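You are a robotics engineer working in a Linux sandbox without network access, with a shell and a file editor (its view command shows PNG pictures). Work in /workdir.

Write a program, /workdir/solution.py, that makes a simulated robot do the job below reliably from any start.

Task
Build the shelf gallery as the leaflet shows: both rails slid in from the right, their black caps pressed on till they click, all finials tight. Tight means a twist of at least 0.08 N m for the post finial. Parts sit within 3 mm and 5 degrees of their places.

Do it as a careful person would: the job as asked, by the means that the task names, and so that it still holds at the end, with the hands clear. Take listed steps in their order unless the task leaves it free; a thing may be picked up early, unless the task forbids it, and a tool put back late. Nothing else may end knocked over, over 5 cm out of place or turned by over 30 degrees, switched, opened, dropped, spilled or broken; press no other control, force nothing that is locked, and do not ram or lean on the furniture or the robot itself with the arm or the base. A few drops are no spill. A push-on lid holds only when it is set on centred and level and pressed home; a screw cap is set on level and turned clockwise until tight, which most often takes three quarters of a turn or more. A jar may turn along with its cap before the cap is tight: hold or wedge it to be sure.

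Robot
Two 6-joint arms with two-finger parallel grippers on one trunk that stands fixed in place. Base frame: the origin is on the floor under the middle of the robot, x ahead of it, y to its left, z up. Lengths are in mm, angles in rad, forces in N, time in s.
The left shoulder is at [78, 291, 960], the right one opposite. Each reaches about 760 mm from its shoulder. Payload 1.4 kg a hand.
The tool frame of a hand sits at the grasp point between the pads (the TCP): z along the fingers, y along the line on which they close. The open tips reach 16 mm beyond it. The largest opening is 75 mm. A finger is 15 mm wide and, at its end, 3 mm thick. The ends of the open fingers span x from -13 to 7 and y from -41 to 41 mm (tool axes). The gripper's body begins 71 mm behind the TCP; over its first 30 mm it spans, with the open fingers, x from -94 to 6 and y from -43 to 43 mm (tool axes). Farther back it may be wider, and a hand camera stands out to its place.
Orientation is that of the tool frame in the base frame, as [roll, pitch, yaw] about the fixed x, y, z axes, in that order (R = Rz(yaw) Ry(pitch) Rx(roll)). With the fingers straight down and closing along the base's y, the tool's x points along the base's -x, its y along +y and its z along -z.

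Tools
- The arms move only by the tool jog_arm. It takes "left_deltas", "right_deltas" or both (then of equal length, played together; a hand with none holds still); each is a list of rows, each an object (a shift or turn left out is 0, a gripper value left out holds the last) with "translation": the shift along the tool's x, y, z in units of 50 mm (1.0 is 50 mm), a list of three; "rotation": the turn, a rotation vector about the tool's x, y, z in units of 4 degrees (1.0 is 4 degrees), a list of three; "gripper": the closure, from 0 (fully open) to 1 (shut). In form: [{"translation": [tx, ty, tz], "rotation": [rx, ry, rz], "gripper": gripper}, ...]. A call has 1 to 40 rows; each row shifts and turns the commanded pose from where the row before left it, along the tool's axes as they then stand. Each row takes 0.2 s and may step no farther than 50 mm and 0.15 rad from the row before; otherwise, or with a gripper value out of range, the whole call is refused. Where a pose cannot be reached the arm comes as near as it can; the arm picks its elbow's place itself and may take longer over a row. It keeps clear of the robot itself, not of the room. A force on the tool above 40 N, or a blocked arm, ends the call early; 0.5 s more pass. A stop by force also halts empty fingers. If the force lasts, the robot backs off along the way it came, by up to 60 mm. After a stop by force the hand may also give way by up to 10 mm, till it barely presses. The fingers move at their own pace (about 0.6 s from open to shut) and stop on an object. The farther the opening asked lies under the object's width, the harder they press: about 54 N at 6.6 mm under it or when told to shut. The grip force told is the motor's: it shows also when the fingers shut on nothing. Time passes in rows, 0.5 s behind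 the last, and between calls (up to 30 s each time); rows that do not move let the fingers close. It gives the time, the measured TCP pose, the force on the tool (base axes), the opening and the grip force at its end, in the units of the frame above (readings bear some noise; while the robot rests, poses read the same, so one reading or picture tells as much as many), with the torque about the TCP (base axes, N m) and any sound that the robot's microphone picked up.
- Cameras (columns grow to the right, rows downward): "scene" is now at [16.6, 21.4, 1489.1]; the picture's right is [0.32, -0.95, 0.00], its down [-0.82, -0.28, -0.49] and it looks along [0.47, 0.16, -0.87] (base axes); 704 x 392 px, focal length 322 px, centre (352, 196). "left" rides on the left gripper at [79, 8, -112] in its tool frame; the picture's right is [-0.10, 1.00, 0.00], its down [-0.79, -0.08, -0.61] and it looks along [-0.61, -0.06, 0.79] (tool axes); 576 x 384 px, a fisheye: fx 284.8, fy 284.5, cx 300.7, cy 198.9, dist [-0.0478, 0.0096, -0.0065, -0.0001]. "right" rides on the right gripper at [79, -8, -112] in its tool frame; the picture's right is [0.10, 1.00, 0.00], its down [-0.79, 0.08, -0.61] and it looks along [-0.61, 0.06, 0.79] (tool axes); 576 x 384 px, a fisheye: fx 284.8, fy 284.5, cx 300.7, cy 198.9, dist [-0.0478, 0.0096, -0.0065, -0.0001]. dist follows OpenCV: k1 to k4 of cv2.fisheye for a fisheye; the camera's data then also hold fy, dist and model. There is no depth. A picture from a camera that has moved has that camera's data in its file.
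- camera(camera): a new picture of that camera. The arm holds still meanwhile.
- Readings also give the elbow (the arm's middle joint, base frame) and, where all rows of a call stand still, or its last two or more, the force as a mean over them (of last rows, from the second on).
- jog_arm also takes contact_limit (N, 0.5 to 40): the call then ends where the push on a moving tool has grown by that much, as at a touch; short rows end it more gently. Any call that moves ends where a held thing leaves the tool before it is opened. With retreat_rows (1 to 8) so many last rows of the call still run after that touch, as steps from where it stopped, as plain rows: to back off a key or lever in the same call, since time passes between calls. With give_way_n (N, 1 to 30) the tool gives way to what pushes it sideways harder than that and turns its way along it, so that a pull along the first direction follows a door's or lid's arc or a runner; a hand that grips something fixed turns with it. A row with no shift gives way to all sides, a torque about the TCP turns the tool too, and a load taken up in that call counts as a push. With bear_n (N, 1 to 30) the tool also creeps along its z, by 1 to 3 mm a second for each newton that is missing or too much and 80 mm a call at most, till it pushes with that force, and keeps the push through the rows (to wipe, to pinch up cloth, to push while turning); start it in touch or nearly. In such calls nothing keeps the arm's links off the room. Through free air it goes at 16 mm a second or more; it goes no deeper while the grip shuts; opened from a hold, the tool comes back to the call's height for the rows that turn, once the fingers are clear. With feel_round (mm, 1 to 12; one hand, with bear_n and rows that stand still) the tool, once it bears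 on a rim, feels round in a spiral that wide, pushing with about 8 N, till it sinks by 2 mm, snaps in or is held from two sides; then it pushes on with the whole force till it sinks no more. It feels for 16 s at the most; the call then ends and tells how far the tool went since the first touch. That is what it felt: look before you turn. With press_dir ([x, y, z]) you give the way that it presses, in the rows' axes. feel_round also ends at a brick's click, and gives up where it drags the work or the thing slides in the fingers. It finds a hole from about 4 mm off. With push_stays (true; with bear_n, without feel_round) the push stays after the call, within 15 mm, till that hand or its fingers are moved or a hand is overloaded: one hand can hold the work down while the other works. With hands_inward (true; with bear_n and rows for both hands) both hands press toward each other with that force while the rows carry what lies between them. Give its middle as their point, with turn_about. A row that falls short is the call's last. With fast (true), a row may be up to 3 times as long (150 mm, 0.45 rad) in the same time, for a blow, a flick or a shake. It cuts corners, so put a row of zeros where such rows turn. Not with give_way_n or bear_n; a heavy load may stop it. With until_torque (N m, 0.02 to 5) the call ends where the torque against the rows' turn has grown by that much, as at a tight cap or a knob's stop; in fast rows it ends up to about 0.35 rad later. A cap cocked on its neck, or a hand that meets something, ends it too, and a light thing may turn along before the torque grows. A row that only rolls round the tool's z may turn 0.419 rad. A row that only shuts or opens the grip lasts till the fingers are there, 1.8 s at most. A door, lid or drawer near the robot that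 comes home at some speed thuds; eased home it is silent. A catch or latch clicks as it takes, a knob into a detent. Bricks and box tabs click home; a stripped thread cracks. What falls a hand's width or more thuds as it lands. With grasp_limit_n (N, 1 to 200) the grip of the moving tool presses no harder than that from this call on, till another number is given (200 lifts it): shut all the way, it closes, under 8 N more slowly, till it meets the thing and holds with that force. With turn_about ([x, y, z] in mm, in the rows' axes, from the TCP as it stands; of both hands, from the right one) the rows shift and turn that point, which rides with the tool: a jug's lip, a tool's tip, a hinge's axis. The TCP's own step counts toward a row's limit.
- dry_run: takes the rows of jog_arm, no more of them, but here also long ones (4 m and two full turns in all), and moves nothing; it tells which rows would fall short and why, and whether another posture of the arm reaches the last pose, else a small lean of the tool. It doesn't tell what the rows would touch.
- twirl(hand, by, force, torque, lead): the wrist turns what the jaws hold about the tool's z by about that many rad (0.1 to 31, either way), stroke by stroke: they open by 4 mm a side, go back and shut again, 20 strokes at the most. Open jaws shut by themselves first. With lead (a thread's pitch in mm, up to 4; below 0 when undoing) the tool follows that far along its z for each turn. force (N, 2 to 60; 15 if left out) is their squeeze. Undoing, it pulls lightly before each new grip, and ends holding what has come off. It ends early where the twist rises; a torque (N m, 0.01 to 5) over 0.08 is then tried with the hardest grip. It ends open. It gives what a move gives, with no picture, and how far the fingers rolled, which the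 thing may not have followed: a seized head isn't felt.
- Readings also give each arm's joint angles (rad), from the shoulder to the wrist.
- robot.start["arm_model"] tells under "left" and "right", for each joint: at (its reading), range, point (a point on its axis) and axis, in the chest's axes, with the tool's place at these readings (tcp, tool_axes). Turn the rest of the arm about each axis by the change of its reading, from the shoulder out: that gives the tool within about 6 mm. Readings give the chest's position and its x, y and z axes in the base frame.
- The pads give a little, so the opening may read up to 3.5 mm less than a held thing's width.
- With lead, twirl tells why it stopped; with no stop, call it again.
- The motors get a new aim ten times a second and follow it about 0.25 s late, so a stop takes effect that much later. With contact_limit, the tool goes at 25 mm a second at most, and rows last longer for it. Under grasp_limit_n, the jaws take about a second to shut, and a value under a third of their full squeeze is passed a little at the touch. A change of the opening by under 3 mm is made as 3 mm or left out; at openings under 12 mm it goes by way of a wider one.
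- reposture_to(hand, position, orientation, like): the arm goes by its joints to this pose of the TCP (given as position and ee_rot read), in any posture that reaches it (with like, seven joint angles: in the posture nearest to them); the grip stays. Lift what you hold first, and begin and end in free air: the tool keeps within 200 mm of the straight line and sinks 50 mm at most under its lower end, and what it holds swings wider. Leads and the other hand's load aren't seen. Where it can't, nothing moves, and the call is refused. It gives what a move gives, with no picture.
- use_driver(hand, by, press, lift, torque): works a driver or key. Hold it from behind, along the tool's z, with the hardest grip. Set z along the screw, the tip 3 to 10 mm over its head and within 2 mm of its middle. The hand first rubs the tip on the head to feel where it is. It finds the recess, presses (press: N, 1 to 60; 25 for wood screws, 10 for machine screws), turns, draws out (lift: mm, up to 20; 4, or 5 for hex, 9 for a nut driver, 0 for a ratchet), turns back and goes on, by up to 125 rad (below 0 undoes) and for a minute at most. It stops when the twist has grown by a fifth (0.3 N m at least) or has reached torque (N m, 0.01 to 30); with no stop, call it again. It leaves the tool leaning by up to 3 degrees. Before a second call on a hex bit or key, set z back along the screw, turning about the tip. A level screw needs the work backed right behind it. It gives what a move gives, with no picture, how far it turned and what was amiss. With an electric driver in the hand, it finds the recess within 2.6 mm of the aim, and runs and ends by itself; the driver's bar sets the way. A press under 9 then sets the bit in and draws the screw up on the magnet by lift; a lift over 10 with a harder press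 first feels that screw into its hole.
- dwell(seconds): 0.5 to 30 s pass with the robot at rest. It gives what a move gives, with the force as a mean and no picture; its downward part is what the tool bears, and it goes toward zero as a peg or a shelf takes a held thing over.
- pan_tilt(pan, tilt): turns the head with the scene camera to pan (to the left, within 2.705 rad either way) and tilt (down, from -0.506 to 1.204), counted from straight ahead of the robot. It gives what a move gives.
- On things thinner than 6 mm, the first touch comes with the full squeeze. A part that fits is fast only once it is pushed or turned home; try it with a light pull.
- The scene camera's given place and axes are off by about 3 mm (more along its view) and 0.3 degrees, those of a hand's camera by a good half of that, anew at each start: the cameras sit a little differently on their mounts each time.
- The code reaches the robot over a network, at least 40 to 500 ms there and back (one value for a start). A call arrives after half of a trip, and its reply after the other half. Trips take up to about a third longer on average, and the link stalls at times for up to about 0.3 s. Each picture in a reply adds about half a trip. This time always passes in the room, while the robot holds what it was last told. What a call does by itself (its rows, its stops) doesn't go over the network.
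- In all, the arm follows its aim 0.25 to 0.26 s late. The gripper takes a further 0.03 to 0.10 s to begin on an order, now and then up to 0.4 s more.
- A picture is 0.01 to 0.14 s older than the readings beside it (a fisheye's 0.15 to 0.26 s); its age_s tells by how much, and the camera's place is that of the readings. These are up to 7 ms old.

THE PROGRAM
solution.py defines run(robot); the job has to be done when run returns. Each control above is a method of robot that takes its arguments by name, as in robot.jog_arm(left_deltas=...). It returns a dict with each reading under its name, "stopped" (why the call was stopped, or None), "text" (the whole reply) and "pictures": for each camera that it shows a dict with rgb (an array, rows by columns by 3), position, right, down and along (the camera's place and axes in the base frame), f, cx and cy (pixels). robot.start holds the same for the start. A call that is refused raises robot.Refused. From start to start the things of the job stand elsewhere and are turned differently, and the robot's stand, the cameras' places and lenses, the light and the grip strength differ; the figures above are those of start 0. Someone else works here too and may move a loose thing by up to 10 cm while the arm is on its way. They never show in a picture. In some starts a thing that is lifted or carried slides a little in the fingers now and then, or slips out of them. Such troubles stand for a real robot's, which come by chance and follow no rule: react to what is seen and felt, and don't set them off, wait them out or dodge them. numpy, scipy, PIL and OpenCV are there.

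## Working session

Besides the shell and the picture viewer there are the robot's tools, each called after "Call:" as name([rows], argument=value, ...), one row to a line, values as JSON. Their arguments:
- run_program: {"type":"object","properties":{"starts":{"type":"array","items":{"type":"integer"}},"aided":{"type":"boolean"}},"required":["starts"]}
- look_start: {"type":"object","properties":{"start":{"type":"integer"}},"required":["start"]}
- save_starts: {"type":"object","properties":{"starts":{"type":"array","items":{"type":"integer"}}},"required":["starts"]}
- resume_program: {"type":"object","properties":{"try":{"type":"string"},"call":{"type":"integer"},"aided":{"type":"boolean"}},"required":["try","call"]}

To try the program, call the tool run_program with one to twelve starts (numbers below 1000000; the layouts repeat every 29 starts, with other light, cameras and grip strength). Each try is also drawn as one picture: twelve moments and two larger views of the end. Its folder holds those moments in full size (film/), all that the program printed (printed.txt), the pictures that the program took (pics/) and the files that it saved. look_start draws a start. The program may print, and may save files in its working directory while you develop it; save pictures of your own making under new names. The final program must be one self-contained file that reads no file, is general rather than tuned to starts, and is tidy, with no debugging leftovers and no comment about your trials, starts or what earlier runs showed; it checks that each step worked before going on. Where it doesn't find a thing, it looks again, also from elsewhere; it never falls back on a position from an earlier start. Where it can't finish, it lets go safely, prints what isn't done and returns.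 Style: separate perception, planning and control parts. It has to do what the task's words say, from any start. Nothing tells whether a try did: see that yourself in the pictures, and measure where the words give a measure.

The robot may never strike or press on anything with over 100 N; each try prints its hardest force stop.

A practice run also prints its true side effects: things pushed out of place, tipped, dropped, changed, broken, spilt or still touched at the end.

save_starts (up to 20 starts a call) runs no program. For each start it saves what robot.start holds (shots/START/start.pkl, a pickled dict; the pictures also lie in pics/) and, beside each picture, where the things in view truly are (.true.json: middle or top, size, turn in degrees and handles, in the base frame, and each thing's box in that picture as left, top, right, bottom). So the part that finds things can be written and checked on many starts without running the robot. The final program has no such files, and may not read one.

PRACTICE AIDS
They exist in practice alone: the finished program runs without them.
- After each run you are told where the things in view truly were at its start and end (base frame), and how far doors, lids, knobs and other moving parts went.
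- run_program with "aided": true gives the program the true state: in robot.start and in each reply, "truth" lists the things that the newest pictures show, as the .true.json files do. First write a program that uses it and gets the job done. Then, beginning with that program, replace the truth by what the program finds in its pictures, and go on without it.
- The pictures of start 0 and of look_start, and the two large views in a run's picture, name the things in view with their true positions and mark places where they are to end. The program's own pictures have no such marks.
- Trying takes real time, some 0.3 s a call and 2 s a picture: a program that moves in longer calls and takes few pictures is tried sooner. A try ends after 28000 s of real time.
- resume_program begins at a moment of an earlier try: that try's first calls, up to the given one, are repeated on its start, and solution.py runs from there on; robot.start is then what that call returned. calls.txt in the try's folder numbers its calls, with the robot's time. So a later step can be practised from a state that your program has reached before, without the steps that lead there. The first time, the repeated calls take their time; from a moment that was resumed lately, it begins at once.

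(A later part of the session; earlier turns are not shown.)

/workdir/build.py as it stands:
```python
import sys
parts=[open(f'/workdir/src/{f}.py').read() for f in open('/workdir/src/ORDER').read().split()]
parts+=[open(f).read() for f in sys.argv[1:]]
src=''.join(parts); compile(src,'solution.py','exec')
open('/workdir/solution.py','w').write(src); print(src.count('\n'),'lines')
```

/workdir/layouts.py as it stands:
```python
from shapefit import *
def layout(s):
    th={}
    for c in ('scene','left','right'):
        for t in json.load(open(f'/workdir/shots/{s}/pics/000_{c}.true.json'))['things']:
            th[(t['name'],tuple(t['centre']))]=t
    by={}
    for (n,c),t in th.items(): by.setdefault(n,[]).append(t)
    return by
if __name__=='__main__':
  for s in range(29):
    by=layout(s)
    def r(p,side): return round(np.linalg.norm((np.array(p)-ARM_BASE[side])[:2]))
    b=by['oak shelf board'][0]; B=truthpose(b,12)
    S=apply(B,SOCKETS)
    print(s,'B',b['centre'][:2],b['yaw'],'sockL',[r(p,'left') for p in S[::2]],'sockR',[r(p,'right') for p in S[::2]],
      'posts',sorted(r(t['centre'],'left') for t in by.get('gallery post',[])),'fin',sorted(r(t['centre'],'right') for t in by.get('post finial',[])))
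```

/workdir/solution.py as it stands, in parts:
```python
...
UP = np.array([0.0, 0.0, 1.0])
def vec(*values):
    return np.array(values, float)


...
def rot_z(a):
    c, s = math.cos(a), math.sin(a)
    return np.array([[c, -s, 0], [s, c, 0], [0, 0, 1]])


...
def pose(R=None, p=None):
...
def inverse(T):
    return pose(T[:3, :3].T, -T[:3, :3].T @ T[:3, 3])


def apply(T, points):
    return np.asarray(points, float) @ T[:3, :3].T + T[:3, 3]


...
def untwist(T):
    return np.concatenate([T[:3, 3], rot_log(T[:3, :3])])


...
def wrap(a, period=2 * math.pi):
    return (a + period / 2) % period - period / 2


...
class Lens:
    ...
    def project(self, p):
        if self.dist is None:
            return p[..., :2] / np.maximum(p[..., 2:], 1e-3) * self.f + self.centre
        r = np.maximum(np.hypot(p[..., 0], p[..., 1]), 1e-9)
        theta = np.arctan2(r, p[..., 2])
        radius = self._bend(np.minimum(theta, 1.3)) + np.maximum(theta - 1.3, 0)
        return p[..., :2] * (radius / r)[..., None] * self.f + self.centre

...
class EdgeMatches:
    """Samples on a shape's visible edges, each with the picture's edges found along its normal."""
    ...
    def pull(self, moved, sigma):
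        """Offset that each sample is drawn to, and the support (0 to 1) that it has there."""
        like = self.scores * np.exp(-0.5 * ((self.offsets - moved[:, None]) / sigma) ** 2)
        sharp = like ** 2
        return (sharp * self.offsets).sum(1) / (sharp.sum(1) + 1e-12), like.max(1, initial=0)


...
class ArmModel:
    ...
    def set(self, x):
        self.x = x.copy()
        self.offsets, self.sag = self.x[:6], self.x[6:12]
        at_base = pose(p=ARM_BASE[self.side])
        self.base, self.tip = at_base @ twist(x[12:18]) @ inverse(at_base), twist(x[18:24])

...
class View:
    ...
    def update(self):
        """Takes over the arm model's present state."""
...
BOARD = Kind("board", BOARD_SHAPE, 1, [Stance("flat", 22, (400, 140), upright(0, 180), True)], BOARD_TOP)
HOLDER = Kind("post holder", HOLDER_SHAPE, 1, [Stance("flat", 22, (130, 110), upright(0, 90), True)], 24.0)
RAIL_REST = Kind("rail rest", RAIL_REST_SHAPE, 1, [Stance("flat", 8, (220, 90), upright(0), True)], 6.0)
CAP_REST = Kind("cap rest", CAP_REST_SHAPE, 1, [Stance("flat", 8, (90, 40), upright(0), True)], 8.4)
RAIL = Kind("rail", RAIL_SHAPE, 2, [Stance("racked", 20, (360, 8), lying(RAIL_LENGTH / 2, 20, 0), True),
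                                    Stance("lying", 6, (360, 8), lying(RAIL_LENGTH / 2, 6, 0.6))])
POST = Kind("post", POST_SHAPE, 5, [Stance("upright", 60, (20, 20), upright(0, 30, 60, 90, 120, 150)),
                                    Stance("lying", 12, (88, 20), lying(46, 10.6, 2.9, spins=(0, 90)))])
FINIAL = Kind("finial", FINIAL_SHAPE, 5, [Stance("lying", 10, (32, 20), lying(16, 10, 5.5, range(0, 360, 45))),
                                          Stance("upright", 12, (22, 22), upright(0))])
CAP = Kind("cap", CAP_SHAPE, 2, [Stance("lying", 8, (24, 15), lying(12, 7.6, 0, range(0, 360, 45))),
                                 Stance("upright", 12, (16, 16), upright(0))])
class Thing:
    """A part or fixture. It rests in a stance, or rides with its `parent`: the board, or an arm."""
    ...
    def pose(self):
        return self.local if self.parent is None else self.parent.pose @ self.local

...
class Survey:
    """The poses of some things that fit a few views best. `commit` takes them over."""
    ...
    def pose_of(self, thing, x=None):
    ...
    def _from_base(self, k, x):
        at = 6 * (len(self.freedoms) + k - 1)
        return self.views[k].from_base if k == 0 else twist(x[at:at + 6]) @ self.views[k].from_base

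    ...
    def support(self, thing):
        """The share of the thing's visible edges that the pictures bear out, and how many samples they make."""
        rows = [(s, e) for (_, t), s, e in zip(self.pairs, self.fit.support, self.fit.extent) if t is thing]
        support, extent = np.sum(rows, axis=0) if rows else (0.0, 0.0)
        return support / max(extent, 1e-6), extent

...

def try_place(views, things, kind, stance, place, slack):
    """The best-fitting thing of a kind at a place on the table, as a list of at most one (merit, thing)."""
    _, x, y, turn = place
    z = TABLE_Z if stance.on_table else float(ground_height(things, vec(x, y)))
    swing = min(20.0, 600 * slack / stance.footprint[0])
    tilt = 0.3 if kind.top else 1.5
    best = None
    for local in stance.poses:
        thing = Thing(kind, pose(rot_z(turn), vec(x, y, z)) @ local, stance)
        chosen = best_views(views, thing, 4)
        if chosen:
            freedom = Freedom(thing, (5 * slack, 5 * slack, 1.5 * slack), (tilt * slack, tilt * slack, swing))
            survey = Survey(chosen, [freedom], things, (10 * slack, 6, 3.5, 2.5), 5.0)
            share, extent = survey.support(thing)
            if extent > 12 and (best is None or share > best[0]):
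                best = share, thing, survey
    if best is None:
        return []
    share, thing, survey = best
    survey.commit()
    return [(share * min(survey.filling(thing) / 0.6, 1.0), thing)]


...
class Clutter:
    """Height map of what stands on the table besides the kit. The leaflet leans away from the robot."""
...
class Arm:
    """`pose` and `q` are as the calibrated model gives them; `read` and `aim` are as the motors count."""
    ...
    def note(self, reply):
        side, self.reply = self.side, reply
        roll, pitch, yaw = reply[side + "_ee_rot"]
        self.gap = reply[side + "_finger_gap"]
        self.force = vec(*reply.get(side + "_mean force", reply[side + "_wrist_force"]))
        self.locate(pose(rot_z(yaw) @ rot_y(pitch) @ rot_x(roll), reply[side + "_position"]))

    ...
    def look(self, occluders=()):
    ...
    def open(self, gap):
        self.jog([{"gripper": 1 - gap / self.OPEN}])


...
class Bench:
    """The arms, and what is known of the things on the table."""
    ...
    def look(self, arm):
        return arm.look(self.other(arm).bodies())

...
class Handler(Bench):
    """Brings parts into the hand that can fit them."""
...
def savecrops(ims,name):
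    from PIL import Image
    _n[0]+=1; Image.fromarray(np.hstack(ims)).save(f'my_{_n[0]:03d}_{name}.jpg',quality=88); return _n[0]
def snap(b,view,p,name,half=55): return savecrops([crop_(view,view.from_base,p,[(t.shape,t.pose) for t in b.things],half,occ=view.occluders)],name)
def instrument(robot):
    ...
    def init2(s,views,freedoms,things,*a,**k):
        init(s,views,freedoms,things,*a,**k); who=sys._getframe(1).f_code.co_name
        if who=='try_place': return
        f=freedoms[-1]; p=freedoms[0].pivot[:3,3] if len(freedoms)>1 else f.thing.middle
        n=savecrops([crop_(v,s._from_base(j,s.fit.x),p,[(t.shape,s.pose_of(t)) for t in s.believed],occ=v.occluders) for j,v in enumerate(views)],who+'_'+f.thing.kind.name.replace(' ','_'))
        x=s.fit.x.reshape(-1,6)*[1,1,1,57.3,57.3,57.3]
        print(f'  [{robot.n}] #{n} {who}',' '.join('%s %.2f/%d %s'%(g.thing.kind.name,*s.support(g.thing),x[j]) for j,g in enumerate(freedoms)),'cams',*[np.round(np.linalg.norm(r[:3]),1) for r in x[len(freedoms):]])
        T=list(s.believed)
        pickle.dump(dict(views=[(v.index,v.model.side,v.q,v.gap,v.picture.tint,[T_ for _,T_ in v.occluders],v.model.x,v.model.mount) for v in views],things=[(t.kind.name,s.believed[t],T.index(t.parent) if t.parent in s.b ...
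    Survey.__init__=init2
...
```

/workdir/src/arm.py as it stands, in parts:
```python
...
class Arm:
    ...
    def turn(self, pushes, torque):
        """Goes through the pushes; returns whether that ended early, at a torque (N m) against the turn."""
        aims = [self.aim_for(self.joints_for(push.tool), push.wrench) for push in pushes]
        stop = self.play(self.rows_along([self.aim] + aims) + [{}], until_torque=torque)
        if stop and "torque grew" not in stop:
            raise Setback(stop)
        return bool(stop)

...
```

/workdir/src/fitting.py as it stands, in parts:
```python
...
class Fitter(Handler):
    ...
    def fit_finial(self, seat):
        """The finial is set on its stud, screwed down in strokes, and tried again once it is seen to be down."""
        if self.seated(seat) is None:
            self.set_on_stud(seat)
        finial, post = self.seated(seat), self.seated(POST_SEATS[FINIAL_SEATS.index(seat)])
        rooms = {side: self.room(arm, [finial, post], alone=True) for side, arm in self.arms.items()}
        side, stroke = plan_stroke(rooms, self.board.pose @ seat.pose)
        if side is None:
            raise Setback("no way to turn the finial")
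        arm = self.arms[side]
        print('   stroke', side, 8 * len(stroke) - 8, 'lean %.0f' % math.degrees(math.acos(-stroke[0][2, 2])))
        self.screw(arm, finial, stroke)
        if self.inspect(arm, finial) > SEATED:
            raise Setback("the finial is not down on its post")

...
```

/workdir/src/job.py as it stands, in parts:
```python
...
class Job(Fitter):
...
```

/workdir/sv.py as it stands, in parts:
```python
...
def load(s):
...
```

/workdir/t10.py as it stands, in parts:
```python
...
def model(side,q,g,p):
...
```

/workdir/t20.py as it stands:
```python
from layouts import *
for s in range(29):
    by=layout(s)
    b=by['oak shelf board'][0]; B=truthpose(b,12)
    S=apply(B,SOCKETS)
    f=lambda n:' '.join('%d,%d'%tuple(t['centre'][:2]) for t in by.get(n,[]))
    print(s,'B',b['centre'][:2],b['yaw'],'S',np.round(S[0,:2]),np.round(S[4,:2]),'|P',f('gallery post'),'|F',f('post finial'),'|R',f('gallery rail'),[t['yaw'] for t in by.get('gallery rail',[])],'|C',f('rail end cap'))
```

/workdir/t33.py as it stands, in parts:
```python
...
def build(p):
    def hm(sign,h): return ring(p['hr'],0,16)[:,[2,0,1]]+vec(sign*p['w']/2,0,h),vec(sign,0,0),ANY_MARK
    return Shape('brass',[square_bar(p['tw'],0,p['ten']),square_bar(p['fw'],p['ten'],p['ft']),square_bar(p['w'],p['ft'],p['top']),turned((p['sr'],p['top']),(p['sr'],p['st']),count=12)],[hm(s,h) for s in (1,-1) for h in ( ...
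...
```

```bash
cd /workdir && echo "kin cam solid edges parts calib scene room grasp arm bench handle fitting job" > src/ORDER && cat > x/util.py <<'EOF'

import pickle,os,sys,time,traceback,builtins
np.set_printoptions(precision=1,suppress=True,linewidth=200)
KINDS_={k.name:k for k in (BOARD,HOLDER,RAIL_REST,CAP_REST,RAIL,POST,FINIAL,CAP)}
SEATS_={s.name:s for s in POST_SEATS+RAIL_SEATS+CAP_SEATS+FINIAL_SEATS}
_R=[None]
def print(*a,**k):
    with open('log.txt','a') as f: builtins.print('[%d]'%(_R[0].n if _R[0] else 0),*a,file=f,**k)
class Counting:
    def __init__(s,robot): s.r=robot; s.start=robot.start; s.n=0; s.pics=0; s.Refused=robot.Refused; s.t=0; s.truth=[]; s.board=None; _R[0]=s
    def __getattr__(s,k):
        f=getattr(s.r,k)
        def g(**kw):
            s.n+=1; s.pics+=k=='camera'; r=f(**kw); s.t=r.get('time',s.t)
            if k=='camera' and 'truth' in r:
                s.truth=r['truth']; s.board=next((t for t in s.truth if 'board' in t['name']),s.board)
            for l in r['text'].split('\n'):
                if any(w in l for w in ('click','thud','crack','heard','sound')) or (r.get('stopped') and 'stopped' in l and 'torque grew' not in l): print('   !',l[:110])
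            return r
        return g
def true_off(seat):
    s=_R[0]
    if not s.board: return ''
    B=pose(rot_z(math.radians(s.board['yaw'])),vec(*s.board['centre'])-12*UP); name={POST:'gallery post',RAIL:'gallery rail',CAP:'rail end cap',FINIAL:'post finial'}[seat.kind]
    m=apply(seat.pose,seat.kind.shape.middle); c=[(apply(inverse(B),t['centre'])-m,t) for t in s.truth if t['name']==name]
    if not c: return 'unseen'
    d,t=min(c,key=lambda e:np.linalg.norm(e[0])); return 'TRUE %s yaw %.0f tilt %s board %s'%(d,wrap(t['yaw']-s.board['yaw'],180),t.get('tilt'),s.board['centre'][:2])
def save_state(b,name):
    idx={t:k for k,t in enumerate(b.things)}
    th=[(t.kind.name,t.local,t.stance and t.stance.name,None if t.parent is None else (idx[t.parent] if t.parent in idx else t.parent.side),t.seat and t.seat.name) for t in b.things]
    pickle.dump(dict(things=th,area=b.area,cl=b.clutter.__dict__,n=b.robot.n,fast=[s.name for s in b.fast],tours=b.tours,arms={s:dict(x=a.model.x,mount=a.model.mount,aim=a.aim,bias=a.bias,tint=a.table_tint) for s,a in b.arms.items()}),open(name,'wb'))
def load_state(b,name):
    d=pickle.load(open(name,'rb')); K=KINDS_
    b.things=[Thing(K[n],T,next((s for s in K[n].stances if s.name==st),None)) for n,T,st,_,_ in d['things']]
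    for t,(_,_,_,p,seat) in zip(b.things,d['things']):
        t.seat=SEATS_.get(seat)
        if p is not None: t.parent=b.things[p] if isinstance(p,int) else b.arms[p]
        if isinstance(p,str): b.arms[p].held=t
    b.board=b.things[0]; b.area=d['area']; b.clutter=Clutter.__new__(Clutter); b.clutter.__dict__.update(d['cl'])
    b.fast={SEATS_[n] for n in d['fast']}; b.tours=d['tours']
    if hasattr(b,'robot'): b.robot.n=d.get('n',0)
    for s,a in b.arms.items():
        e=d['arms'][s]; a.model.set(e['x']); a.model.mount=e['mount']; a.model.calibrated=True; a.aim=e['aim']; a.bias=e['bias']; a.note(a.reply); a.table_tint=e['tint']
def d6(A,B):
    x=untwist(inverse(A)@B); return np.concatenate([x[:3],np.degrees(x[3:])])
def crop_(v,from_base,p,bodies,half=55,size=400,occ=()):
    c=apply(from_base,p); uv=v.lens.project(c); s=size/(2*half*285/np.linalg.norm(c))
    A=np.array([[-s,0,size/2+s*uv[0]],[0,-s,size/2+s*uv[1]]])
    im=cv2.warpAffine(np.clip(v.picture.rgb*1.2,0,255).astype('u1'),A,(size,size),flags=cv2.INTER_CUBIC)
    for k,(sh,T) in enumerate(bodies):
        if np.linalg.norm(apply(T,sh.middle)-p)>sh.radius+half*1.5: continue
        m=EdgeMatches(v.picture,sh,from_base@T,[(a,from_base@t) for j,(a,t) in enumerate(list(bodies)+list(occ)) if j!=k],2.5,2.5)
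        for q,w in zip(m.uv,m.pull(np.zeros(len(m.uv)),1.0)[1]): cv2.circle(im,tuple(np.round((A@[*q,1])*16).astype(int).tolist()),16,(0,255,255) if w>0.3 else (255,0,0),-1,cv2.LINE_AA,4)
    return im
_n=[0]
def savecrops(ims,name):
    from PIL import Image
    _n[0]+=1; Image.fromarray(np.hstack(ims)).save(f'my_{_n[0]:03d}_{name}.jpg',quality=88); return _n[0]
def instrument(robot):
    init=Survey.__init__; look=Arm.look
    def look2(s,*a,**k):
        v=look(s,*a,**k); v.index=robot.pics; return v
    Arm.look=look2
    def init2(s,views,freedoms,things,*a,**k):
        init(s,views,freedoms,things,*a,**k); who=sys._getframe(1).f_code.co_name
        if who=='try_place' or not views: return
        f=freedoms[-1]; p=freedoms[0].pivot[:3,3] if len(freedoms)>1 else f.thing.middle
        n=savecrops([crop_(v,s._from_base(j,s.fit.x),p,[(t.shape,s.pose_of(t)) for t in s.believed],occ=v.occluders) for j,v in enumerate(views)],who+'_'+f.thing.kind.name.replace(' ','_').replace("'",''))
        x=s.fit.x.reshape(-1,6)*[1,1,1,57.3,57.3,57.3]
        print(f'    #{n} {who}',views[0].model.side[0],' '.join('%s %.2f/%d %s'%(g.thing.kind.name,*s.support(g.thing),x[j]) for j,g in enumerate(freedoms)),'cams',*[np.round(np.linalg.norm(r[:3]),1) for r in x[len(freedoms):]])
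        T=list(s.believed)
        pickle.dump(dict(views=[(v.index,v.model.side,v.q,v.gap,v.picture.tint,[T_ for _,T_ in v.occluders],v.model.x,v.model.mount) for v in views],things=[(t.kind.name,s.believed[t],T.index(t.parent) if t.parent in s.believed else None) for t in T],freedoms=[(T.index(g.thing),g.spread,g.pivot) for g in freedoms],args=(a,k)),open(f'sv_{n:03d}.pkl','wb'))
    Survey.__init__=init2
    swing=Arm.swing
    def swing2(s,P,*a,**k):
        swing(s,P,*a,**k); e=np.degrees(s.q-P[-1])
        if np.abs(e).max()>2.5: print('  OFF',s.side,e,'goal',np.degrees(P[-1]),s.force)
    Arm.swing=swing2
    insp=Bench.inspect
    def insp2(s,arm,part):
        seat=part.seat
        try: out=insp(s,arm,part); print('  inspect %s %.1f'%(seat.name,out),true_off(seat)); return out
        except Astray: print('  inspect',seat.name,'NONE',true_off(seat)); raise
    Bench.inspect=insp2
    surv=Bench.survey
    def surv2(s):
        surv(s); print('SURVEY',{k.name:sum(t.kind is k for t in s.things) for k in KINDS_.values()},'board',s.board.pose[:2,3],'%.1f'%math.degrees(math.atan2(s.board.pose[1,0],s.board.pose[0,0])))
        if not s.fast: save_state(s,'ck_%d.pkl'%robot.n)
    Bench.survey=surv2
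    take=Handler.take
    def take2(s,t,hop):
        print('  take',t.kind.name,t.stance and t.stance.name,t.middle,hop.side,'lean %.0f'%math.degrees(math.acos(-(t.pose@hop.grasp)[2,2])),'cost %.1f'%hop.cost,'-> %s %s'%(hop.stance.name,hop.target[:3,3]) if hop.target is not None else ''); take(s,t,hop)
    Handler.take=take2
    fin=Job.finish
    def fin2(s,seat):
        if seat in _skip: _skip.discard(seat); return True
        ok=fin(s,seat); print('DONE' if ok else 'FAILED',seat.name,'t=%.0f'%robot.t,true_off(seat)); save_state(s,'ck_%d.pkl'%robot.n); return ok
    Job.finish=fin2
    rec=Job.recover
    def rec2(s,trouble,tried):
        tb=traceback.extract_tb(trouble.__traceback__); print('SETBACK in',' '.join(f.name for f in tb[1:])); rec(s,trouble,tried)
    Job.recover=rec2
_skip=set(); _run=run
def run(robot):
    robot=Counting(robot); instrument(robot)
    if robot.start.get('time',0)>1:
        init=Job.__init__; surv=Job.survey
        def init2(s,r): init(s,r); load_state(s,RESUME); _skip.update(s.fast)
        def surv2(s): Job.survey=surv
        Job.__init__=init2; Job.survey=surv2
    try: _run(robot)
    except Exception: print('CRASH',traceback.format_exc())
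    builtins.print(open('log.txt').read().split('\n')[-2][:200])
EOF
cat > b.sh <<'EOF'
#!/bin/bash
# b.sh [runs/NNN_startS call]
cd /workdir; echo "RESUME='/workdir/$1/ck_$2.pkl'" > x/cfg.py; python build.py x/util.py x/cfg.py
EOF
chmod +x b.sh; ./b.sh; python - <<'EOF'
import ast,builtins,symtable
src=open('/workdir/solution.py').read()
t=symtable.symtable(src,'s','exec'); g={s.get_name() for s in t.get_symbols() if s.is_assigned() or s.is_imported() or s.is_namespace()}
def walk(t):
    for s in t.get_symbols():
        if s.is_global() and s.is_referenced() and s.get_name() not in g and not hasattr(builtins,s.get_name()): print('undefined',s.get_name(),t.get_name())
    for c in t.get_children(): walk(c)
walk(t)
EOF
python t20.py 2>/dev/null | head -32
```

```text
2521 lines
0 B [568.0, 107.0] -100.0 S [551. 272.] [496. -43.] |P 630,388 767,388 359,424 467,518 519,359 |F 482,-187 525,-151 564,-239 686,-158 570,-313 |R 358,-45 408,-44 [-179.0, -179.0] |C 365,221 414,209
1 B [526.0, 192.0] -79.0 S [451. 340.] [512.  26.] |P 374,391 349,336 255,207 354,452 270,470 |F 431,-90 483,-140 387,-192 589,-124 690,-74 |R 319,108 368,102 [174.0, 174.0] |C 266,392 315,397
2 B [496.0, 101.0] -88.0 S [445. 259.] [457. -60.] |P 627,537 315,470 681,294 614,240 372,545 |F 458,-147 410,-274 515,-266 619,-62 553,-326 |R 311,53 361,52 [178.0, 178.0] |C 328,363 377,352
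3 B [509.0, 91.0] 108.0 S [601. -47.] [502. 257.] |P 470,643 674,308 589,554 530,552 659,465 |F 360,-185 348,-278 370,-336 463,-264 439,-304 |R 267,30 316,37 [-172.0, -172.0] |C 270,354 317,372
4 B [503.0, 129.0] -68.0 S [401. 260.] [521. -36.] |P 554,485 609,413 432,640 539,435 256,262 |F 488,-143 439,-254 506,-337 689,-80 604,-114 |R 271,28 321,26 [177.0, 177.0] |C 326,393 375,385
5 B [557.0, 171.0] 109.0 S [652.  34.] [547. 337.] |P 316,336 320,255 371,491 541,655 663,605 |F 514,-79 508,-197 374,-226 604,-123 722,-226 |R 323,-1 372,4 [-174.0, -174.0] |C 346,419 396,419
6 B [415.0, 81.0] -81.0 S [346. 232.] [396. -84.] |P 201,241 217,476 380,387 498,326 264,273 |F 308,-178 405,-266 423,-200 652,-156 607,-280 |R 210,24 260,23 [179.0, 179.0] |C 210,405 254,382
7 B [479.0, 65.0] -83.0 S [415. 218.] [454. -99.] |P 239,232 571,388 327,203 634,495 502,363 |F 390,-232 323,-286 532,-393 565,-215 465,-228 |R 267,-32 317,-32 [180.0, 180.0] |C 265,293 315,294
8 B [443.0, 186.0] -88.0 S [392. 344.] [404.  25.] |P 546,429 581,283 344,618 566,355 314,330 |F 530,-54 533,-131 537,-246 713,-135 533,-194 |R 245,117 295,117 [180.0, 180.0] |C 294,503 340,520
9 B [535.0, 55.0] 82.0 S [ 557. -110.] [602. 207.] |P 490,293 365,512 743,321 393,364 400,244 |F 619,-223 554,-247 520,-343 658,-320 541,-410 |R 313,-35 363,-28 [-172.0, -172.0] |C 293,243 342,250
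10 B [446.0, 73.0] -87.0 S [393. 230.] [409. -89.] |P 622,330 265,260 620,468 208,305 557,317 |F 409,-251 375,-213 344,-264 524,-195 606,-267 |R 224,35 274,36 [-180.0, -180.0] |C 299,323 349,320
11 B [598.0, 50.0] -88.0 S [547. 208.] [ 559. -111.] |P 500,307 555,295 451,434 460,247 382,427 |F 549,-239 552,-389 660,-444 611,-231 686,-233 |R 410,-49 460,-44 [-174.0, -174.0] |C 364,322 414,330
12 B [408.0, 150.0] -91.0 S [366. 311.] [360.  -9.] |P 243,520 603,344 348,604 266,326 203,328 |F 456,-142 418,-278 500,-365 693,-103 595,-129 |R 224,106 274,103 [176.0, 176.0] |C 219,440 269,433
13 B [566.0, 155.0] -91.0 S [524. 316.] [518.  -4.] |P 561,391 378,481 382,273 456,245 692,243 |F 683,-116 424,-212 520,-366 684,-179 768,-297 |R 343,46 393,47 [-180.0, -180.0] |C 399,335 448,344
14 B [480.0, 5.0] -84.0 S [419. 159.] [ 452. -159.] |P 637,368 602,250 298,200 404,287 338,486 |F 502,-282 401,-255 457,-321 569,-245 578,-430 |R 253,-44 303,-49 [175.0, 175.0] |C 267,277 314,260
15 B [499.0, 213.0] -87.0 S [446. 370.] [462.  51.] |P 604,462 554,458 374,390 627,298 445,680 |F 503,-27 424,-118 501,-217 649,-84 652,-154 |R 314,133 364,128 [175.0, 175.0] |C 310,493 356,474
16 B [494.0, 9.0] -91.0 S [452. 170.] [ 446. -150.] |P 462,259 332,312 393,479 683,207 675,121 |F 429,-245 538,-270 375,-284 643,-163 671,-299 |R 322,3 371,-2 [174.0, 174.0] |C 296,229 345,240
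17 B [537.0, 221.0] -102.0 S [526. 387.] [460.  74.] |P 665,574 368,340 604,513 333,625 313,501 |F 454,-30 556,-116 523,-197 584,-24 625,-171 |R 329,59 379,61 [-178.0, -178.0] |C 298,402 344,423
18 B [499.0, 145.0] 89.0 S [541. -16.] [547. 304.] |P 567,558 638,216 573,412 319,228 323,466 |F 630,-83 402,-312 499,-347 693,-148 579,-138 |R 317,-47 366,-55 [171.0, 171.0] |C 330,320 377,336
19 B [468.0, 3.0] -94.0 S [434. 166.] [ 412. -153.] |P 274,427 452,512 566,281 322,428 498,260 |F 412,-280 331,-283 430,-416 556,-238 699,-268 |R 245,-2 295,-1 [-179.0, -179.0] |C 289,336 339,339
20 B [552.0, 139.0] -88.0 S [501. 297.] [513. -22.] |P 466,606 306,254 417,496 428,331 675,343 |F 490,-133 539,-180 513,-327 646,-165 718,-252 |R 329,29 378,25 [175.0, 175.0] |C 359,440 409,441
21 B [570.0, 116.0] -84.0 S [509. 270.] [542. -48.] |P 445,237 597,430 362,224 378,411 305,192 |F 454,-69 455,-234 562,-128 623,-203 469,-169 |R 342,-37 392,-38 [179.0, 179.0] |C 388,297 434,315
22 B [574.0, 31.0] 105.0 S [ 659. -112.] [576. 197.] |P 290,211 298,468 400,472 435,358 365,218 |F 432,-222 492,-265 603,-285 510,-213 472,-382 |R 313,-44 363,-47 [176.0, 176.0] |C 331,286 381,292
23 B [663.0, 77.0] -106.0 S [664. 243.] [576. -64.] |P 556,334 813,432 439,289 576,545 477,431 |F 450,-222 522,-204 501,-286 570,-270 581,-359 |R 426,33 474,21 [166.0, 166.0] |C 400,347 445,369
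24 B [482.0, 73.0] -100.0 S [465. 238.] [410. -77.] |P 463,334 305,228 602,369 416,317 571,557 |F 504,-205 350,-295 600,-396 577,-258 666,-278 |R 274,-61 324,-64 [177.0, 177.0] |C 270,372 316,391
25 B [556.0, 264.0] 101.0 S [631. 116.] [570. 430.] |P 379,594 511,707 692,505 339,318 379,521 |F 489,-88 453,-143 489,-202 492,8 571,-40 |R 350,103 400,104 [-179.0, -179.0] |C 349,419 396,438
26 B [525.0, 183.0] -91.0 S [483. 344.] [477.  24.] |P 602,549 494,439 634,247 280,340 411,275 |F 483,-64 587,-188 440,-190 633,19 633,-120 |R 314,63 364,65 [-178.0, -178.0] |C 294,405 344,400
27 B [470.0, 150.0] -90.0 S [425. 310.] [425. -10.] |P 254,548 354,579 541,419 335,222 426,397 |F 504,-99 529,-228 451,-314 539,-156 583,-298 |R 266,11 316,7 [175.0, 175.0] |C 290,476 330,445
28 B [511.0, 109.0] 92.0 S [562. -49.] [550. 270.] |P 552,608 341,250 625,342 290,220 313,484 |F 428,-170 578,-194 341,-288 649,-279 485,-347 |R 292,-44 342,-40 [-175.0, -175.0] |C 260,354 306,373
```

Call:
run_program(starts=[27,8,3,20], aided=true)

```text
start 27: the program ran to its end; ended at 1412 s after 575 calls; force stops 0; side effects: none; picture: runs/026_start27/film.png
truly, at the start (base frame, mm): oak shelf board middle [470.0, 150.0, 742.0], turned -90.0 degrees; gallery post middle [254.0, 548.0, 778.0], turned -153.0 degrees; gallery post middle [354.0, 579.0, 778.0], turned -107.0 degrees; gallery post middle [541.0, 419.0, 778.0], turned 9.0 degrees; gallery post middle [335.0, 222.0, 778.0], turned 175.0 degrees; gallery post middle [426.0, 397.0, 778.0], turned -100.0 degrees; gallery rail middle [266.0, 11.0, 750.0], turned 175.0 degrees; gallery rail middle [316.0, 7.0, 750.0], turned 175.0 degrees; post finial middle [504.0, -99.0, 740.0], turned -90.0 degrees; post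 finial middle [529.0, -228.0, 740.0], turned 109.0 degrees; post finial middle [451.0, -314.0, 740.0], turned 143.0 degrees; post finial middle [539.0, -156.0, 740.0], turned -172.0 degrees; post finial middle [583.0, -298.0, 740.0], turned -3.0 degrees; rail end cap middle [290.0, 476.0, 746.0], turned 142.0 degrees; rail end cap middle [330.0, 445.0, 746.0], turned 142.0 degrees; end cap rest middle [311.0, 460.0, 735.0], turned -128.0 degrees
truly, at the end (base frame, mm): oak shelf board middle [470.0, 151.0, 742.0], turned -90.0 degrees; gallery post middle [425.0, 231.0, 785.0], turned 90.0 degrees; gallery post middle [425.0, 311.0, 785.0], turned -90.0 degrees; gallery post middle [425.0, 150.0, 785.0], turned 90.0 degrees; gallery post middle [425.0, -9.0, 785.0], turned 90.0 degrees; gallery post middle [425.0, 71.0, 785.0], turned -90.0 degrees; gallery rail middle [425.0, 157.0, 775.0], turned 180.0 degrees; gallery rail middle [425.0, 156.0, 807.0], turned -180.0 degrees; post finial middle [425.0, -9.0, 846.0], turned 154.0 degrees; post finial middle [529.0, -228.0, 740.0], turned 109.0 degrees; post finial middle [451.0, -314.0, 740.0], turned 143.0 degrees; post finial middle [539.0, -156.0, 740.0], turned -172.0 degrees; post finial middle [583.0, -298.0, 740.0], turned -3.0 degrees; rail end cap middle [426.0, 335.0, 775.0], turned 180.0 degrees; rail end cap middle [425.0, 335.0, 807.0], turned -180.0 degrees; end cap rest middle [312.0, 456.0, 735.0], turned -129.0 degrees
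[575] Not done: finial 5, finial 4, finial 3, finial 2, finial 1

start 8: the program ran to its end; ended at 3020 s after 1292 calls; force stops 1, the hardest at 42 N; side effects: none; picture: runs/026_start8/film.png
truly, at the start (base frame, mm): oak shelf board middle [443.0, 186.0, 742.0], turned -88.0 degrees; gallery post middle [546.0, 429.0, 778.0], turned -80.0 degrees; gallery post middle [581.0, 283.0, 778.0], turned 81.0 degrees; gallery post middle [344.0, 618.0, 778.0], turned 85.0 degrees; gallery post middle [566.0, 355.0, 778.0], turned -121.0 degrees; gallery post middle [314.0, 330.0, 778.0], turned 69.0 degrees; gallery rail middle [245.0, 117.0, 750.0], turned 180.0 degrees; gallery rail middle [295.0, 117.0, 750.0], turned 180.0 degrees; post finial middle [530.0, -54.0, 740.0], turned -173.0 degrees; post finial middle [533.0, -131.0, 740.0], turned -162.0 degrees; post finial middle [537.0, -246.0, 740.0], turned 92.0 degrees; post finial middle [713.0, -135.0, 740.0], turned -123.0 degrees; post finial middle [533.0, -194.0, 740.0], turned -172.0 degrees; rail end cap middle [294.0, 503.0, 746.0], turned -159.0 degrees; rail end cap middle [340.0, 520.0, 746.0], turned -159.0 degrees; rail rest middle [270.0, 113.0, 740.0], turned -90.0 degrees
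truly, at the end (base frame, mm): oak shelf board middle [416.0, 219.0, 742.0], turned -94.0 degrees; gallery post middle [371.0, 222.0, 785.0], turned -95.0 degrees; gallery post middle [382.0, 382.0, 785.0], turned 86.0 degrees; gallery post middle [365.0, 142.0, 785.0], turned -95.0 degrees; gallery post middle [377.0, 302.0, 785.0], turned -97.0 degrees; gallery post middle [360.0, 63.0, 785.0], turned -94.0 degrees; gallery rail middle [371.0, 225.0, 807.0], turned 176.0 degrees; gallery rail middle [371.0, 225.0, 775.0], turned 176.0 degrees; post finial middle [365.0, 142.0, 840.0], turned 148.0 degrees; post finial middle [377.0, 302.0, 840.0], turned -161.0 degrees; post finial middle [360.0, 63.0, 840.0], turned -97.0 degrees; post finial middle [713.0, -135.0, 740.0], turned -123.0 degrees; post finial middle [371.0, 222.0, 840.0], turned -175.0 degrees; rail end cap middle [383.0, 403.0, 775.0], turned 176.0 degrees; rail end cap middle [383.0, 403.0, 807.0], turned 176.0 degrees; end cap rest middle [315.0, 510.0, 735.0], turned -69.0 degrees
[1292] Not done: finial 1

start 3: the program ran to its end; ended at 1296 s after 564 calls; force stops 0; side effects: none; picture: runs/026_start3/film.png
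truly, at the start (base frame, mm): oak shelf board middle [509.0, 91.0, 742.0], turned 108.0 degrees; gallery post middle [470.0, 643.0, 778.0], turned 118.0 degrees; gallery post middle [674.0, 308.0, 778.0], turned -33.0 degrees; gallery post middle [589.0, 554.0, 778.0], turned -81.0 degrees; gallery post middle [530.0, 552.0, 778.0], turned -156.0 degrees; gallery post middle [659.0, 465.0, 778.0], turned -26.0 degrees; gallery rail middle [267.0, 30.0, 750.0], turned -172.0 degrees; gallery rail middle [316.0, 37.0, 750.0], turned -172.0 degrees; post finial middle [360.0, -185.0, 740.0], turned -54.0 degrees; post finial middle [348.0, -278.0, 740.0], turned -41.0 degrees; post finial middle [370.0, -336.0, 740.0], turned 174.0 degrees; post finial middle [463.0, -264.0, 740.0], turned 178.0 degrees; post finial middle [439.0, -304.0, 740.0], turned -10.0 degrees; rail end cap middle [270.0, 354.0, 746.0], turned -160.0 degrees; rail end cap middle [317.0, 372.0, 746.0], turned -160.0 degrees; post holder middle [450.0, 455.0, 742.0], turned -90.0 degrees
truly, at the end (base frame, mm): oak shelf board middle [380.0, -261.0, 742.0], turned 92.0 degrees; gallery post middle [438.0, -140.0, 766.0], turned 104.0 degrees; gallery post middle [437.0, -206.0, 763.0], turned -79.0 degrees; gallery post middle [432.0, -116.0, 769.0], turned -76.0 degrees; gallery post middle [446.0, -168.0, 763.0], turned 104.0 degrees; gallery post middle [419.0, -100.0, 785.0], turned -84.0 degrees; gallery rail middle [236.0, 21.0, 750.0], turned 178.0 degrees; gallery rail middle [459.0, -258.0, 758.0], turned -139.0 degrees; post finial middle [289.0, -234.0, 740.0], turned -137.0 degrees; post finial middle [301.0, -288.0, 740.0], turned 15.0 degrees; post finial middle [294.0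, -352.0, 740.0], turned -7.0 degrees; post finial middle [300.0, -320.0, 740.0], turned 178.0 degrees; post finial middle [283.0, -403.0, 740.0], turned -173.0 degrees; rail end cap middle [503.0, -430.0, 739.0], turned -135.0 degrees; rail end cap middle [381.0, 27.0, 742.0], turned -161.0 degrees; end cap rest middle [292.0, 362.0, 735.0], turned -69.0 degrees
[564] Not done: cap of the lower rail, upper rail, cap of the upper rail, finial 5, finial 4, finial 3, finial 2, finial 1

start 20: the program ran to its end; ended at 3865 s after 1469 calls; force stops 1, the hardest at 40 N; side effects: none; picture: runs/026_start20/film.png
truly, at the start (base frame, mm): oak shelf board middle [552.0, 139.0, 742.0], turned -88.0 degrees; gallery post middle [466.0, 606.0, 740.0], turned 139.0 degrees; gallery post middle [306.0, 254.0, 778.0], turned -78.0 degrees; gallery post middle [417.0, 496.0, 740.0], turned 98.0 degrees; gallery post middle [428.0, 331.0, 778.0], turned 165.0 degrees; gallery post middle [675.0, 343.0, 778.0], turned 74.0 degrees; gallery rail middle [329.0, 29.0, 750.0], turned 175.0 degrees; gallery rail middle [378.0, 25.0, 750.0], turned 175.0 degrees; post finial middle [490.0, -133.0, 740.0], turned 115.0 degrees; post finial middle [539.0, -180.0, 740.0], turned 63.0 degrees; post finial middle [513.0, -327.0, 740.0], turned 134.0 degrees; post finial middle [646.0, -165.0, 740.0], turned -11.0 degrees; post finial middle [718.0, -252.0, 740.0], turned -98.0 degrees; rail end cap middle [359.0, 440.0, 746.0], turned -179.0 degrees; rail end cap middle [409.0, 441.0, 746.0], turned -179.0 degrees; rail rest middle [354.0, 24.0, 740.0], turned -95.0 degrees
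truly, at the end (base frame, mm): oak shelf board middle [553.0, 139.0, 742.0], turned -88.0 degrees; gallery post middle [505.0, 217.0, 785.0], turned 90.0 degrees; gallery post middle [511.0, 58.0, 785.0], turned -89.0 degrees; gallery post middle [501.0, 297.0, 785.0], turned -87.0 degrees; gallery post middle [514.0, -23.0, 785.0], turned 91.0 degrees; gallery post middle [508.0, 137.0, 785.0], turned 90.0 degrees; gallery rail middle [508.0, 139.0, 807.0], turned -178.0 degrees; gallery rail middle [508.0, 139.0, 775.0], turned -178.0 degrees; post finial middle [514.0, -23.0, 840.0], turned 129.0 degrees; post finial middle [508.0, 137.0, 840.0], turned 172.0 degrees; post finial middle [511.0, 58.0, 840.0], turned -179.0 degrees; post finial middle [505.0, 217.0, 840.0], turned -172.0 degrees; post finial middle [718.0, -252.0, 740.0], turned -98.0 degrees; rail end cap middle [501.0, 317.0, 775.0], turned -178.0 degrees; rail end cap middle [501.0, 317.0, 807.0], turned -178.0 degrees; end cap rest middle [383.0, 438.0, 735.0], turned -90.0 degrees
[1469] Not done: finial 1
```

```bash
cd /workdir && grep -v "#[0-9]\|grip \[\|   post \[" runs/026_start3/log.txt | cut -c1-170 | head -70
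```

```text
[36] SURVEY {'board': 1, 'post holder': 1, 'rail rest': 1, 'cap rest': 1, 'rail': 2, 'post': 5, 'finial': 5, 'cap': 2} board [496.9  88. ] 107.5
[36]   take post upright [663.2 303.8 776.4] left lean 54 cost 5.2 
[58] post 1: the post did not go into its socket
[58] SETBACK in fit_post
[78]   inspect post 1 -0.3 TRUE [-0.3  1.4  0.4] yaw 0 tilt 0 board [509.0, 91.0]
[78] DONE post 1 t=152 TRUE [-0.3  1.4  0.4] yaw 0 tilt 0 board [509.0, 91.0]
[78]   take post upright [519.6 547.8 777.8] left lean 36 cost 4.6 
[101]   inspect post 2 -0.1 TRUE [0.3 0.4 0.4] yaw 2 tilt 0 board [509.0, 91.0]
[101] DONE post 2 t=208 TRUE [0.3 0.4 0.4] yaw 2 tilt 0 board [509.0, 91.0]
[101]   take post upright [461.2 640.9 776.8] left lean 19 cost 4.2 
[129]   inspect post 3 -0.3 TRUE [ 0.  -0.2  0.4] yaw 0 tilt 0 board [509.0, 91.0]
[129] DONE post 3 t=280 TRUE [ 0.  -0.2  0.4] yaw 0 tilt 0 board [509.0, 91.0]
[129]   take post upright [575.7 550.1 777.7] left lean 30 cost 4.4 
[152]   inspect post 4 -0.2 TRUE [-0.3 -0.9  0.4] yaw -1 tilt 0 board [509.0, 91.0]
[152] DONE post 4 t=334 TRUE [-0.3 -0.9  0.4] yaw -1 tilt 0 board [509.0, 91.0]
[152]   take post upright [647.1 461.6 776.7] left lean 48 cost 5.0 
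[178]   inspect post 5 0.1 TRUE [-0.3 -0.6  0.4] yaw 0 tilt 0 board [509.0, 91.0]
[178] DONE post 5 t=388 TRUE [-0.3 -0.6  0.4] yaw 0 tilt 0 board [509.0, 91.0]
[178]   take rail racked [304.7  32.3 749.9] left lean 4 cost 5.0 
[207]   inspect lower rail 166.8 TRUE [167.6  -1.2  -0.2] yaw -87 tilt 89 board [509.0, 91.0]
[222]   OFF left [ 0.2  0.8 -2.9  1.8  0.4  0.3] goal [ 13.7  52.7  69.4  60.4  11.4 -69.8] [-1.2 -0.5 -1.4]
[223]   inspect lower rail 0.0 TRUE [-0.3 -0.3 -0.2] yaw -90 tilt 90 board [509.0, 91.0]
[223] DONE lower rail t=511 TRUE [-0.3 -0.3 -0.2] yaw -90 tilt 90 board [509.0, 91.0]
[223]   take cap lying [258.6 351.6 746.3] left lean 6 cost 14.2 -> lying [383.6 -18.  737.6]
[242]   take cap lying [393.9 -22.4 737.6] right lean 12 cost 8.1 
[276]    slipped on [-8.6 -0.4 -2.4  0.1 -0.3 -0.1] True backing [-2.8 -2.9 -0.1  0.7 -1.4 -0.2]
[277]    pressed 6 [-5.5 -0.1 -2. ] [-8.9 -2.3 -1.7]
[278]    pressed 11 [-2.8  0.1 -2. ] [-16.1   1.   -2.4]
[283] cap of the lower rail: the cap did not snap on
[283] SETBACK in fit_cap squeeze
[309]    slipped on [-3.3  0.7 -1.2  0.1  0.2 -0.5] True backing [-3.7 -0.7  0.5  0.8 -1.2 -0. ]
[310]    pressed 6 [-5.5 -0.1 -1.5] [-6.8  2.5 -1.4]
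[311]    pressed 11 [-2.8  2.6 -2.3] [-14.5   3.3  -0.7]
[316] cap of the lower rail: the cap did not snap on
[316] SETBACK in fit_cap squeeze
[362] SURVEY {'board': 1, 'post holder': 1, 'rail rest': 1, 'cap rest': 1, 'rail': 2, 'post': 5, 'finial': 5, 'cap': 2} board [499.   87.1] 107.5
[362]   take cap lying [397.5 -23.8 737.8] right lean 12 cost 8.4 
[392]    slipped on [-3.7 -0.4 -1.   0.  -0.2 -0.3] True backing [-2.1  0.5 -0.8  0.3 -1.1 -0.1]
[393]    pressed 6 [-5.4  0.4 -1.9] [-2.9  1.9 -2.5]
[394]    pressed 11 [-9.7  1.9 -3.3] [-6.   3.6 -4.1]
[395]    ! heard: snap
[395]    ! stopped in row 5 (right hand): the arm was blocked; the commanded pose is now the measured one
[397] cap of the lower rail: stopped in row 5 (right hand): the arm was blocked; the commanded pose is now the measured one
[397] SETBACK in fit_cap squeeze press_both
[401]    ! stopped in row 31 (right hand): the held thing left the tool; the commanded pose is now the measured one
[401] cap of the lower rail: the cap slipped out of the fingers
[401] SETBACK in rec2 recover surv2 survey review park travel try_travel swing2 swing glide jog
[406]   OFF left [ 3.  -1.2  0.3  0.3  4.4  1.9] goal [-24.4  -6.5 119.4  39.6   0.7   7.9] [ 0.1  0.3 -0.4]
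[408]   OFF left [ 0.7 -3.   1.5 -0.5  2.7  1.3] goal [-43.8  26.4  86.   65.   -2.8 -15.7] [-0.5  0.1  0.2]
[410]   OFF left [ 0.5 -1.5  1.1 -0.2  3.   0.2] goal [-25.5  31.2  80.6  50.2  10.6  40.8] [-1.2 -0.1 -0.2]
[412]   OFF left [0.6 0.3 0.1 0.5 2.8 1. ] goal [-0.9 42.7 62.9 60.6 36.1 73.3] [-1.  -0.1 -0.3]
[414]   OFF left [ 0.3  2.4 -0.9  0.3  2.9 -0.9] goal [12.  33.6 83.6 18.6 17.6 22.3] [0.8 0.8 0.6]
[416]   OFF left [ 0.9  1.3  0.2 -0.5  3.4  0.9] goal [  4.   31.2  80.5  52.4  -9.9 -27. ] [0.7 0.3 0.1]
[418]   OFF left [ 0.4  3.7 -1.2  0.5  2.1  0.4] goal [36.8 22.4 94.  35.3 13.5 31.2] [ 0.6 -0.3  1.3]
[420]   OFF left [ 0.9  4.  -1.5  0.2  2.3  1.6] goal [ 32.1  12.8 105.   59.9  -2.9   5.3] [ 1.3  0.1 -0.4]
[422]   OFF left [ 2.1  0.8  0.1 -0.2  2.9  2.2] goal [ -5.6  -1.8 121.1  58.5  -2.8  17.6] [0.6 0.4 0.4]
[424]   OFF left [ 1.   2.6  0.  -0.4  2.1  1.9] goal [39.   2.9 98.6 71.3 -2.5  5. ] [-0.5 -1.8 -0.5]
[440] SURVEY {'board': 1, 'post holder': 1, 'rail rest': 1, 'cap rest': 1, 'rail': 2, 'post': 5, 'finial': 5, 'cap': 2} board [ 367.1 -253.9] 91.8
[440]   take cap lying [302.4 369.  746.2] left lean 0 cost 12.6 -> lying [359.6  30.  737.6]
[452]   OFF left [-0.2 -2.6  1.5 -0.6  2.5  0.1] goal [-41.2  52.1  76.   49.4  -2.7 -10.2] [-0.8  0.8 -0.2]
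[459]   take cap lying [368.2  22.4 737.6] right lean 12 cost 6.8 
[460]   OFF left [ 1.4  3.2 -0.4 -0.3  2.1  1.8] goal [39.   2.9 98.6 71.3 -2.5  5. ] [ 1.8  1.7 -0.1]
[469]    ! stopped in row 6 (right hand): the held thing left the tool; the commanded pose is now the measured one
[469] cap of the lower rail: the cap slipped out of the fingers
[469] SETBACK in fit_cap travel try_travel swing2 swing glide jog
[475]   OFF left [ 2.4 -0.2  0.3 -0.1  4.   1. ] goal [-18.   -6.8 119.6  40.5  -9.6 -14.3] [ 0.9  0.  -0.1]
[477]   OFF left [ 1.  -2.1  1.3 -0.7  2.8  1.6] goal [-34.   20.4  94.7  62.4  -2.8 -36.6] [-0.5  0.3 -0.2]
[479]   OFF left [ 0.4 -1.3  0.7  0.3  2.9  0.2] goal [-20.3  28.1  85.8  44.    2.8  16.1] [ 0.3  0.4 -0.4]
[481]   OFF left [ 0.8  0.6  0.1  0.   3.  -0.1] goal [ 2.4 32.3 81.9 34.  26.4 42. ] [-0.2 -1.2 -0.5]
[483]   OFF left [ 0.3  1.   0.1  0.1  2.7 -1.1] goal [11.5 35.5 81.3 15.  -4.1 -0.7] [-2.8  0.1 -0.3]
```

```bash
cd /workdir && awk '/DONE cap of the upper/{f=1} f' runs/026_start27/log.txt | cut -c1-190 | head -32; grep "inspect [a-z]* [a-z0-9]* .*TRUE" runs/026_start27/log.txt | cut -c1-100
```

```text
[345] DONE cap of the upper rail t=856 TRUE [-23.    0.   -0.5] yaw -90 tilt 90 board [470.0, 150.0]
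[345]   take finial lying [496.7 -90.5 739.9] right lean 30 cost 7.0 
[348]     #50 take r finial 0.85/40 [ 2.3  0.8  0.5 -0.1  0.   0.5] cams
[355]    grip [ 0.1 -0.5  3.4  0.1 -0.3  0.4] gap 20.2
[362]   OFF left [ 0.  -2.1  3.2 -1.5  0.2  0.3] goal [-20.4  60.1  37.   73.   17.3 -99.1] [-4.9  2.1 -1.1]
[366]     #51 gauge r board 0.67/231 [ 2.3  1.6 -0.6 -0.2  0.3 -0.2] finial 0.59/83 [-0.2  0.1  2.6 -0.4 -0.3  0.8] cams 9.0 7.8
[376]     #52 gauge r board 0.75/155 [ 1.4  1.4  0.1 -0.2  0.2 -0.1] finial 0.61/46 [ 0.1  0.   0.2 -0.1 -0.4  0.3] cams 7.2
[376]    set on [0.2 0.5 6.2]
[379]    stroke left 224 lean 6
[380]   OFF right [127.1  31.5 -12.7  -9.3  39.1  87.2] goal [-39.6   6.3  95.7  76.3  -1.2  -1.8] [-0.5  0.  -0.6]
[381]    ! stopped in row 7 (right hand): the arm was blocked; the commanded pose is now the measured one
[381] finial 5: stopped in row 7 (right hand): the arm was blocked; the commanded pose is now the measured one
[381] SETBACK in fit_finial screw travel try_travel swing2 swing glide jog
[384]    ! stopped in row 7 (right hand): the arm was blocked; the commanded pose is now the measured one
[384] finial 5: stopped in row 7 (right hand): the arm was blocked; the commanded pose is now the measured one
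[384] SETBACK in rec2 recover clear relax glide jog
[389]   OFF right [-7.1  1.3  1.8 -1.5 -4.7 -1.9] goal [-39.6   6.3  95.7  76.3  -1.2  -1.8] [0.3 0.5 0.4]
[390]   OFF left [ 7.5  0.5  0.   0.8 -0.3  0. ] goal [-21.2 -17.7 127.3  39.3  -4.7 -15.2] [ 1.  -0.4  0.1]
[392]   OFF left [ 7.7  0.3  0.7 -0.3 -0.1  0.1] goal [-39.   11.8 105.2  56.    2.5 -39.4] [-0.6  0.3 -0.2]
[394]   OFF left [ 7.4  0.4  0.4  0.4 -0.5 -0.1] goal [-22.7  18.1  99.3  36.1   8.   15.9] [-1.6 -0.3 -0.9]
[396]   OFF left [ 7.6  0.1 -0.1  1.  -0.7  0.3] goal [ 3.1 22.4 95.8 27.1 33.  45. ] [-1.   0.5 -0.4]
[398]   OFF left [ 7.5  0.2  0.2  0.2 -0.6  0.8] goal [13.4 25.3 96.4  5.6  4.1  2.2] [ 0.9  0.4 -0.3]
[400]   OFF left [ 7.8 -0.2  0.9 -0.3 -0.7  0.3] goal [ 11.   25.5  88.2  49.5  -9.1 -48.4] [-1.5 -0.9 -0.7]
[402]   OFF left [ 7.3  0.4 -0.7  1.1 -1.1  0.2] goal [42.1 20.2 96.9 26.1  7.8 10.3] [-0.4 -1.2 -0.2]
[404]   OFF left [ 7.9  0.4 -0.8  0.7 -1.   0.5] goal [ 46.3  13.  104.2  56.2   2.2  -9. ] [ 0.3  0.1 -0.4]
[406]   OFF left [ 7.8  0.7 -0.4  1.  -0.9 -0. ] goal [ 11.1  -8.3 126.5  55.4   2.4   5.7] [ 0.6  0.6 -0.1]
[408]   OFF left [ 7.5 -0.1  0.1  0.3 -1.1  0.1] goal [ 41.7   1.  100.   67.5   2.9   7.9] [ 0.5  0.1 -0.4]
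[409]   OFF right [-5.2 -4.6 -0.2 -0.5 -2.3  0.3] goal [ 38.3   8.7 104.6  44.6   0.1   4.3] [-0.2  0.4 -0.1]
[411]   OFF right [-5.3 -4.8  0.6 -1.1 -2.2 -0.6] goal [37.2 19.5 96.9 66.6 -1.  18.4] [ 0.8 -0.3  0.5]
[413]   OFF right [-5.1 -4.8  0.2 -0.6 -1.9  1.2] goal [ 35.7  35.   77.7  44.6 -17.6 -29.3] [ 0.1 -1.7  0.4]
[415]   OFF right [-5.3 -3.3  0.4 -1.7 -3.6  1.6] goal [ 13.1  39.1  71.   48.4 -33.8 -48.5] [-1.  -0.1  0.4]
[417]   OFF right [-5.2 -2.1 -0.  -0.9 -3.7  2.5] goal [ 7.4 30.2 90.6 16.9 -3.2 -0.4] [0.8 0.  0.5]
[58]   inspect post 5 0.1 TRUE [0.  0.  0.4] yaw 0 tilt 0 board [470.0, 150.0]
[79]   inspect post 4 0.6 TRUE [0.  0.  0.4] yaw 0 tilt 0 board [470.0, 150.0]
[117]   inspect post 3 0.7 TRUE [0.  0.  0.4] yaw 0 tilt 0 board [470.0, 150.0]
[140]   inspect post 2 0.9 TRUE [0.  0.  0.4] yaw 0 tilt 0 board [470.0, 150.0]
[164]   inspect post 1 0.9 TRUE [-0.   0.   0.4] yaw 0 tilt 0 board [470.0, 150.0]
[191]   inspect lower rail 192.5 TRUE [ 149.  -109.   -25.2] yaw 85 tilt 90 board [470.0, 150.0]
[207]   inspect lower rail -0.1 TRUE [ 0.   0.  -0.2] yaw -90 tilt 90 board [470.0, 150.0]
[291]   inspect upper rail 172.1 TRUE [  0.    0.  -32.5] yaw -90 tilt 90 board [470.0, 150.0]
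[304]   inspect upper rail -0.0 TRUE [ 0.   0.  -0.5] yaw -90 tilt 90 board [470.0, 150.0]
```

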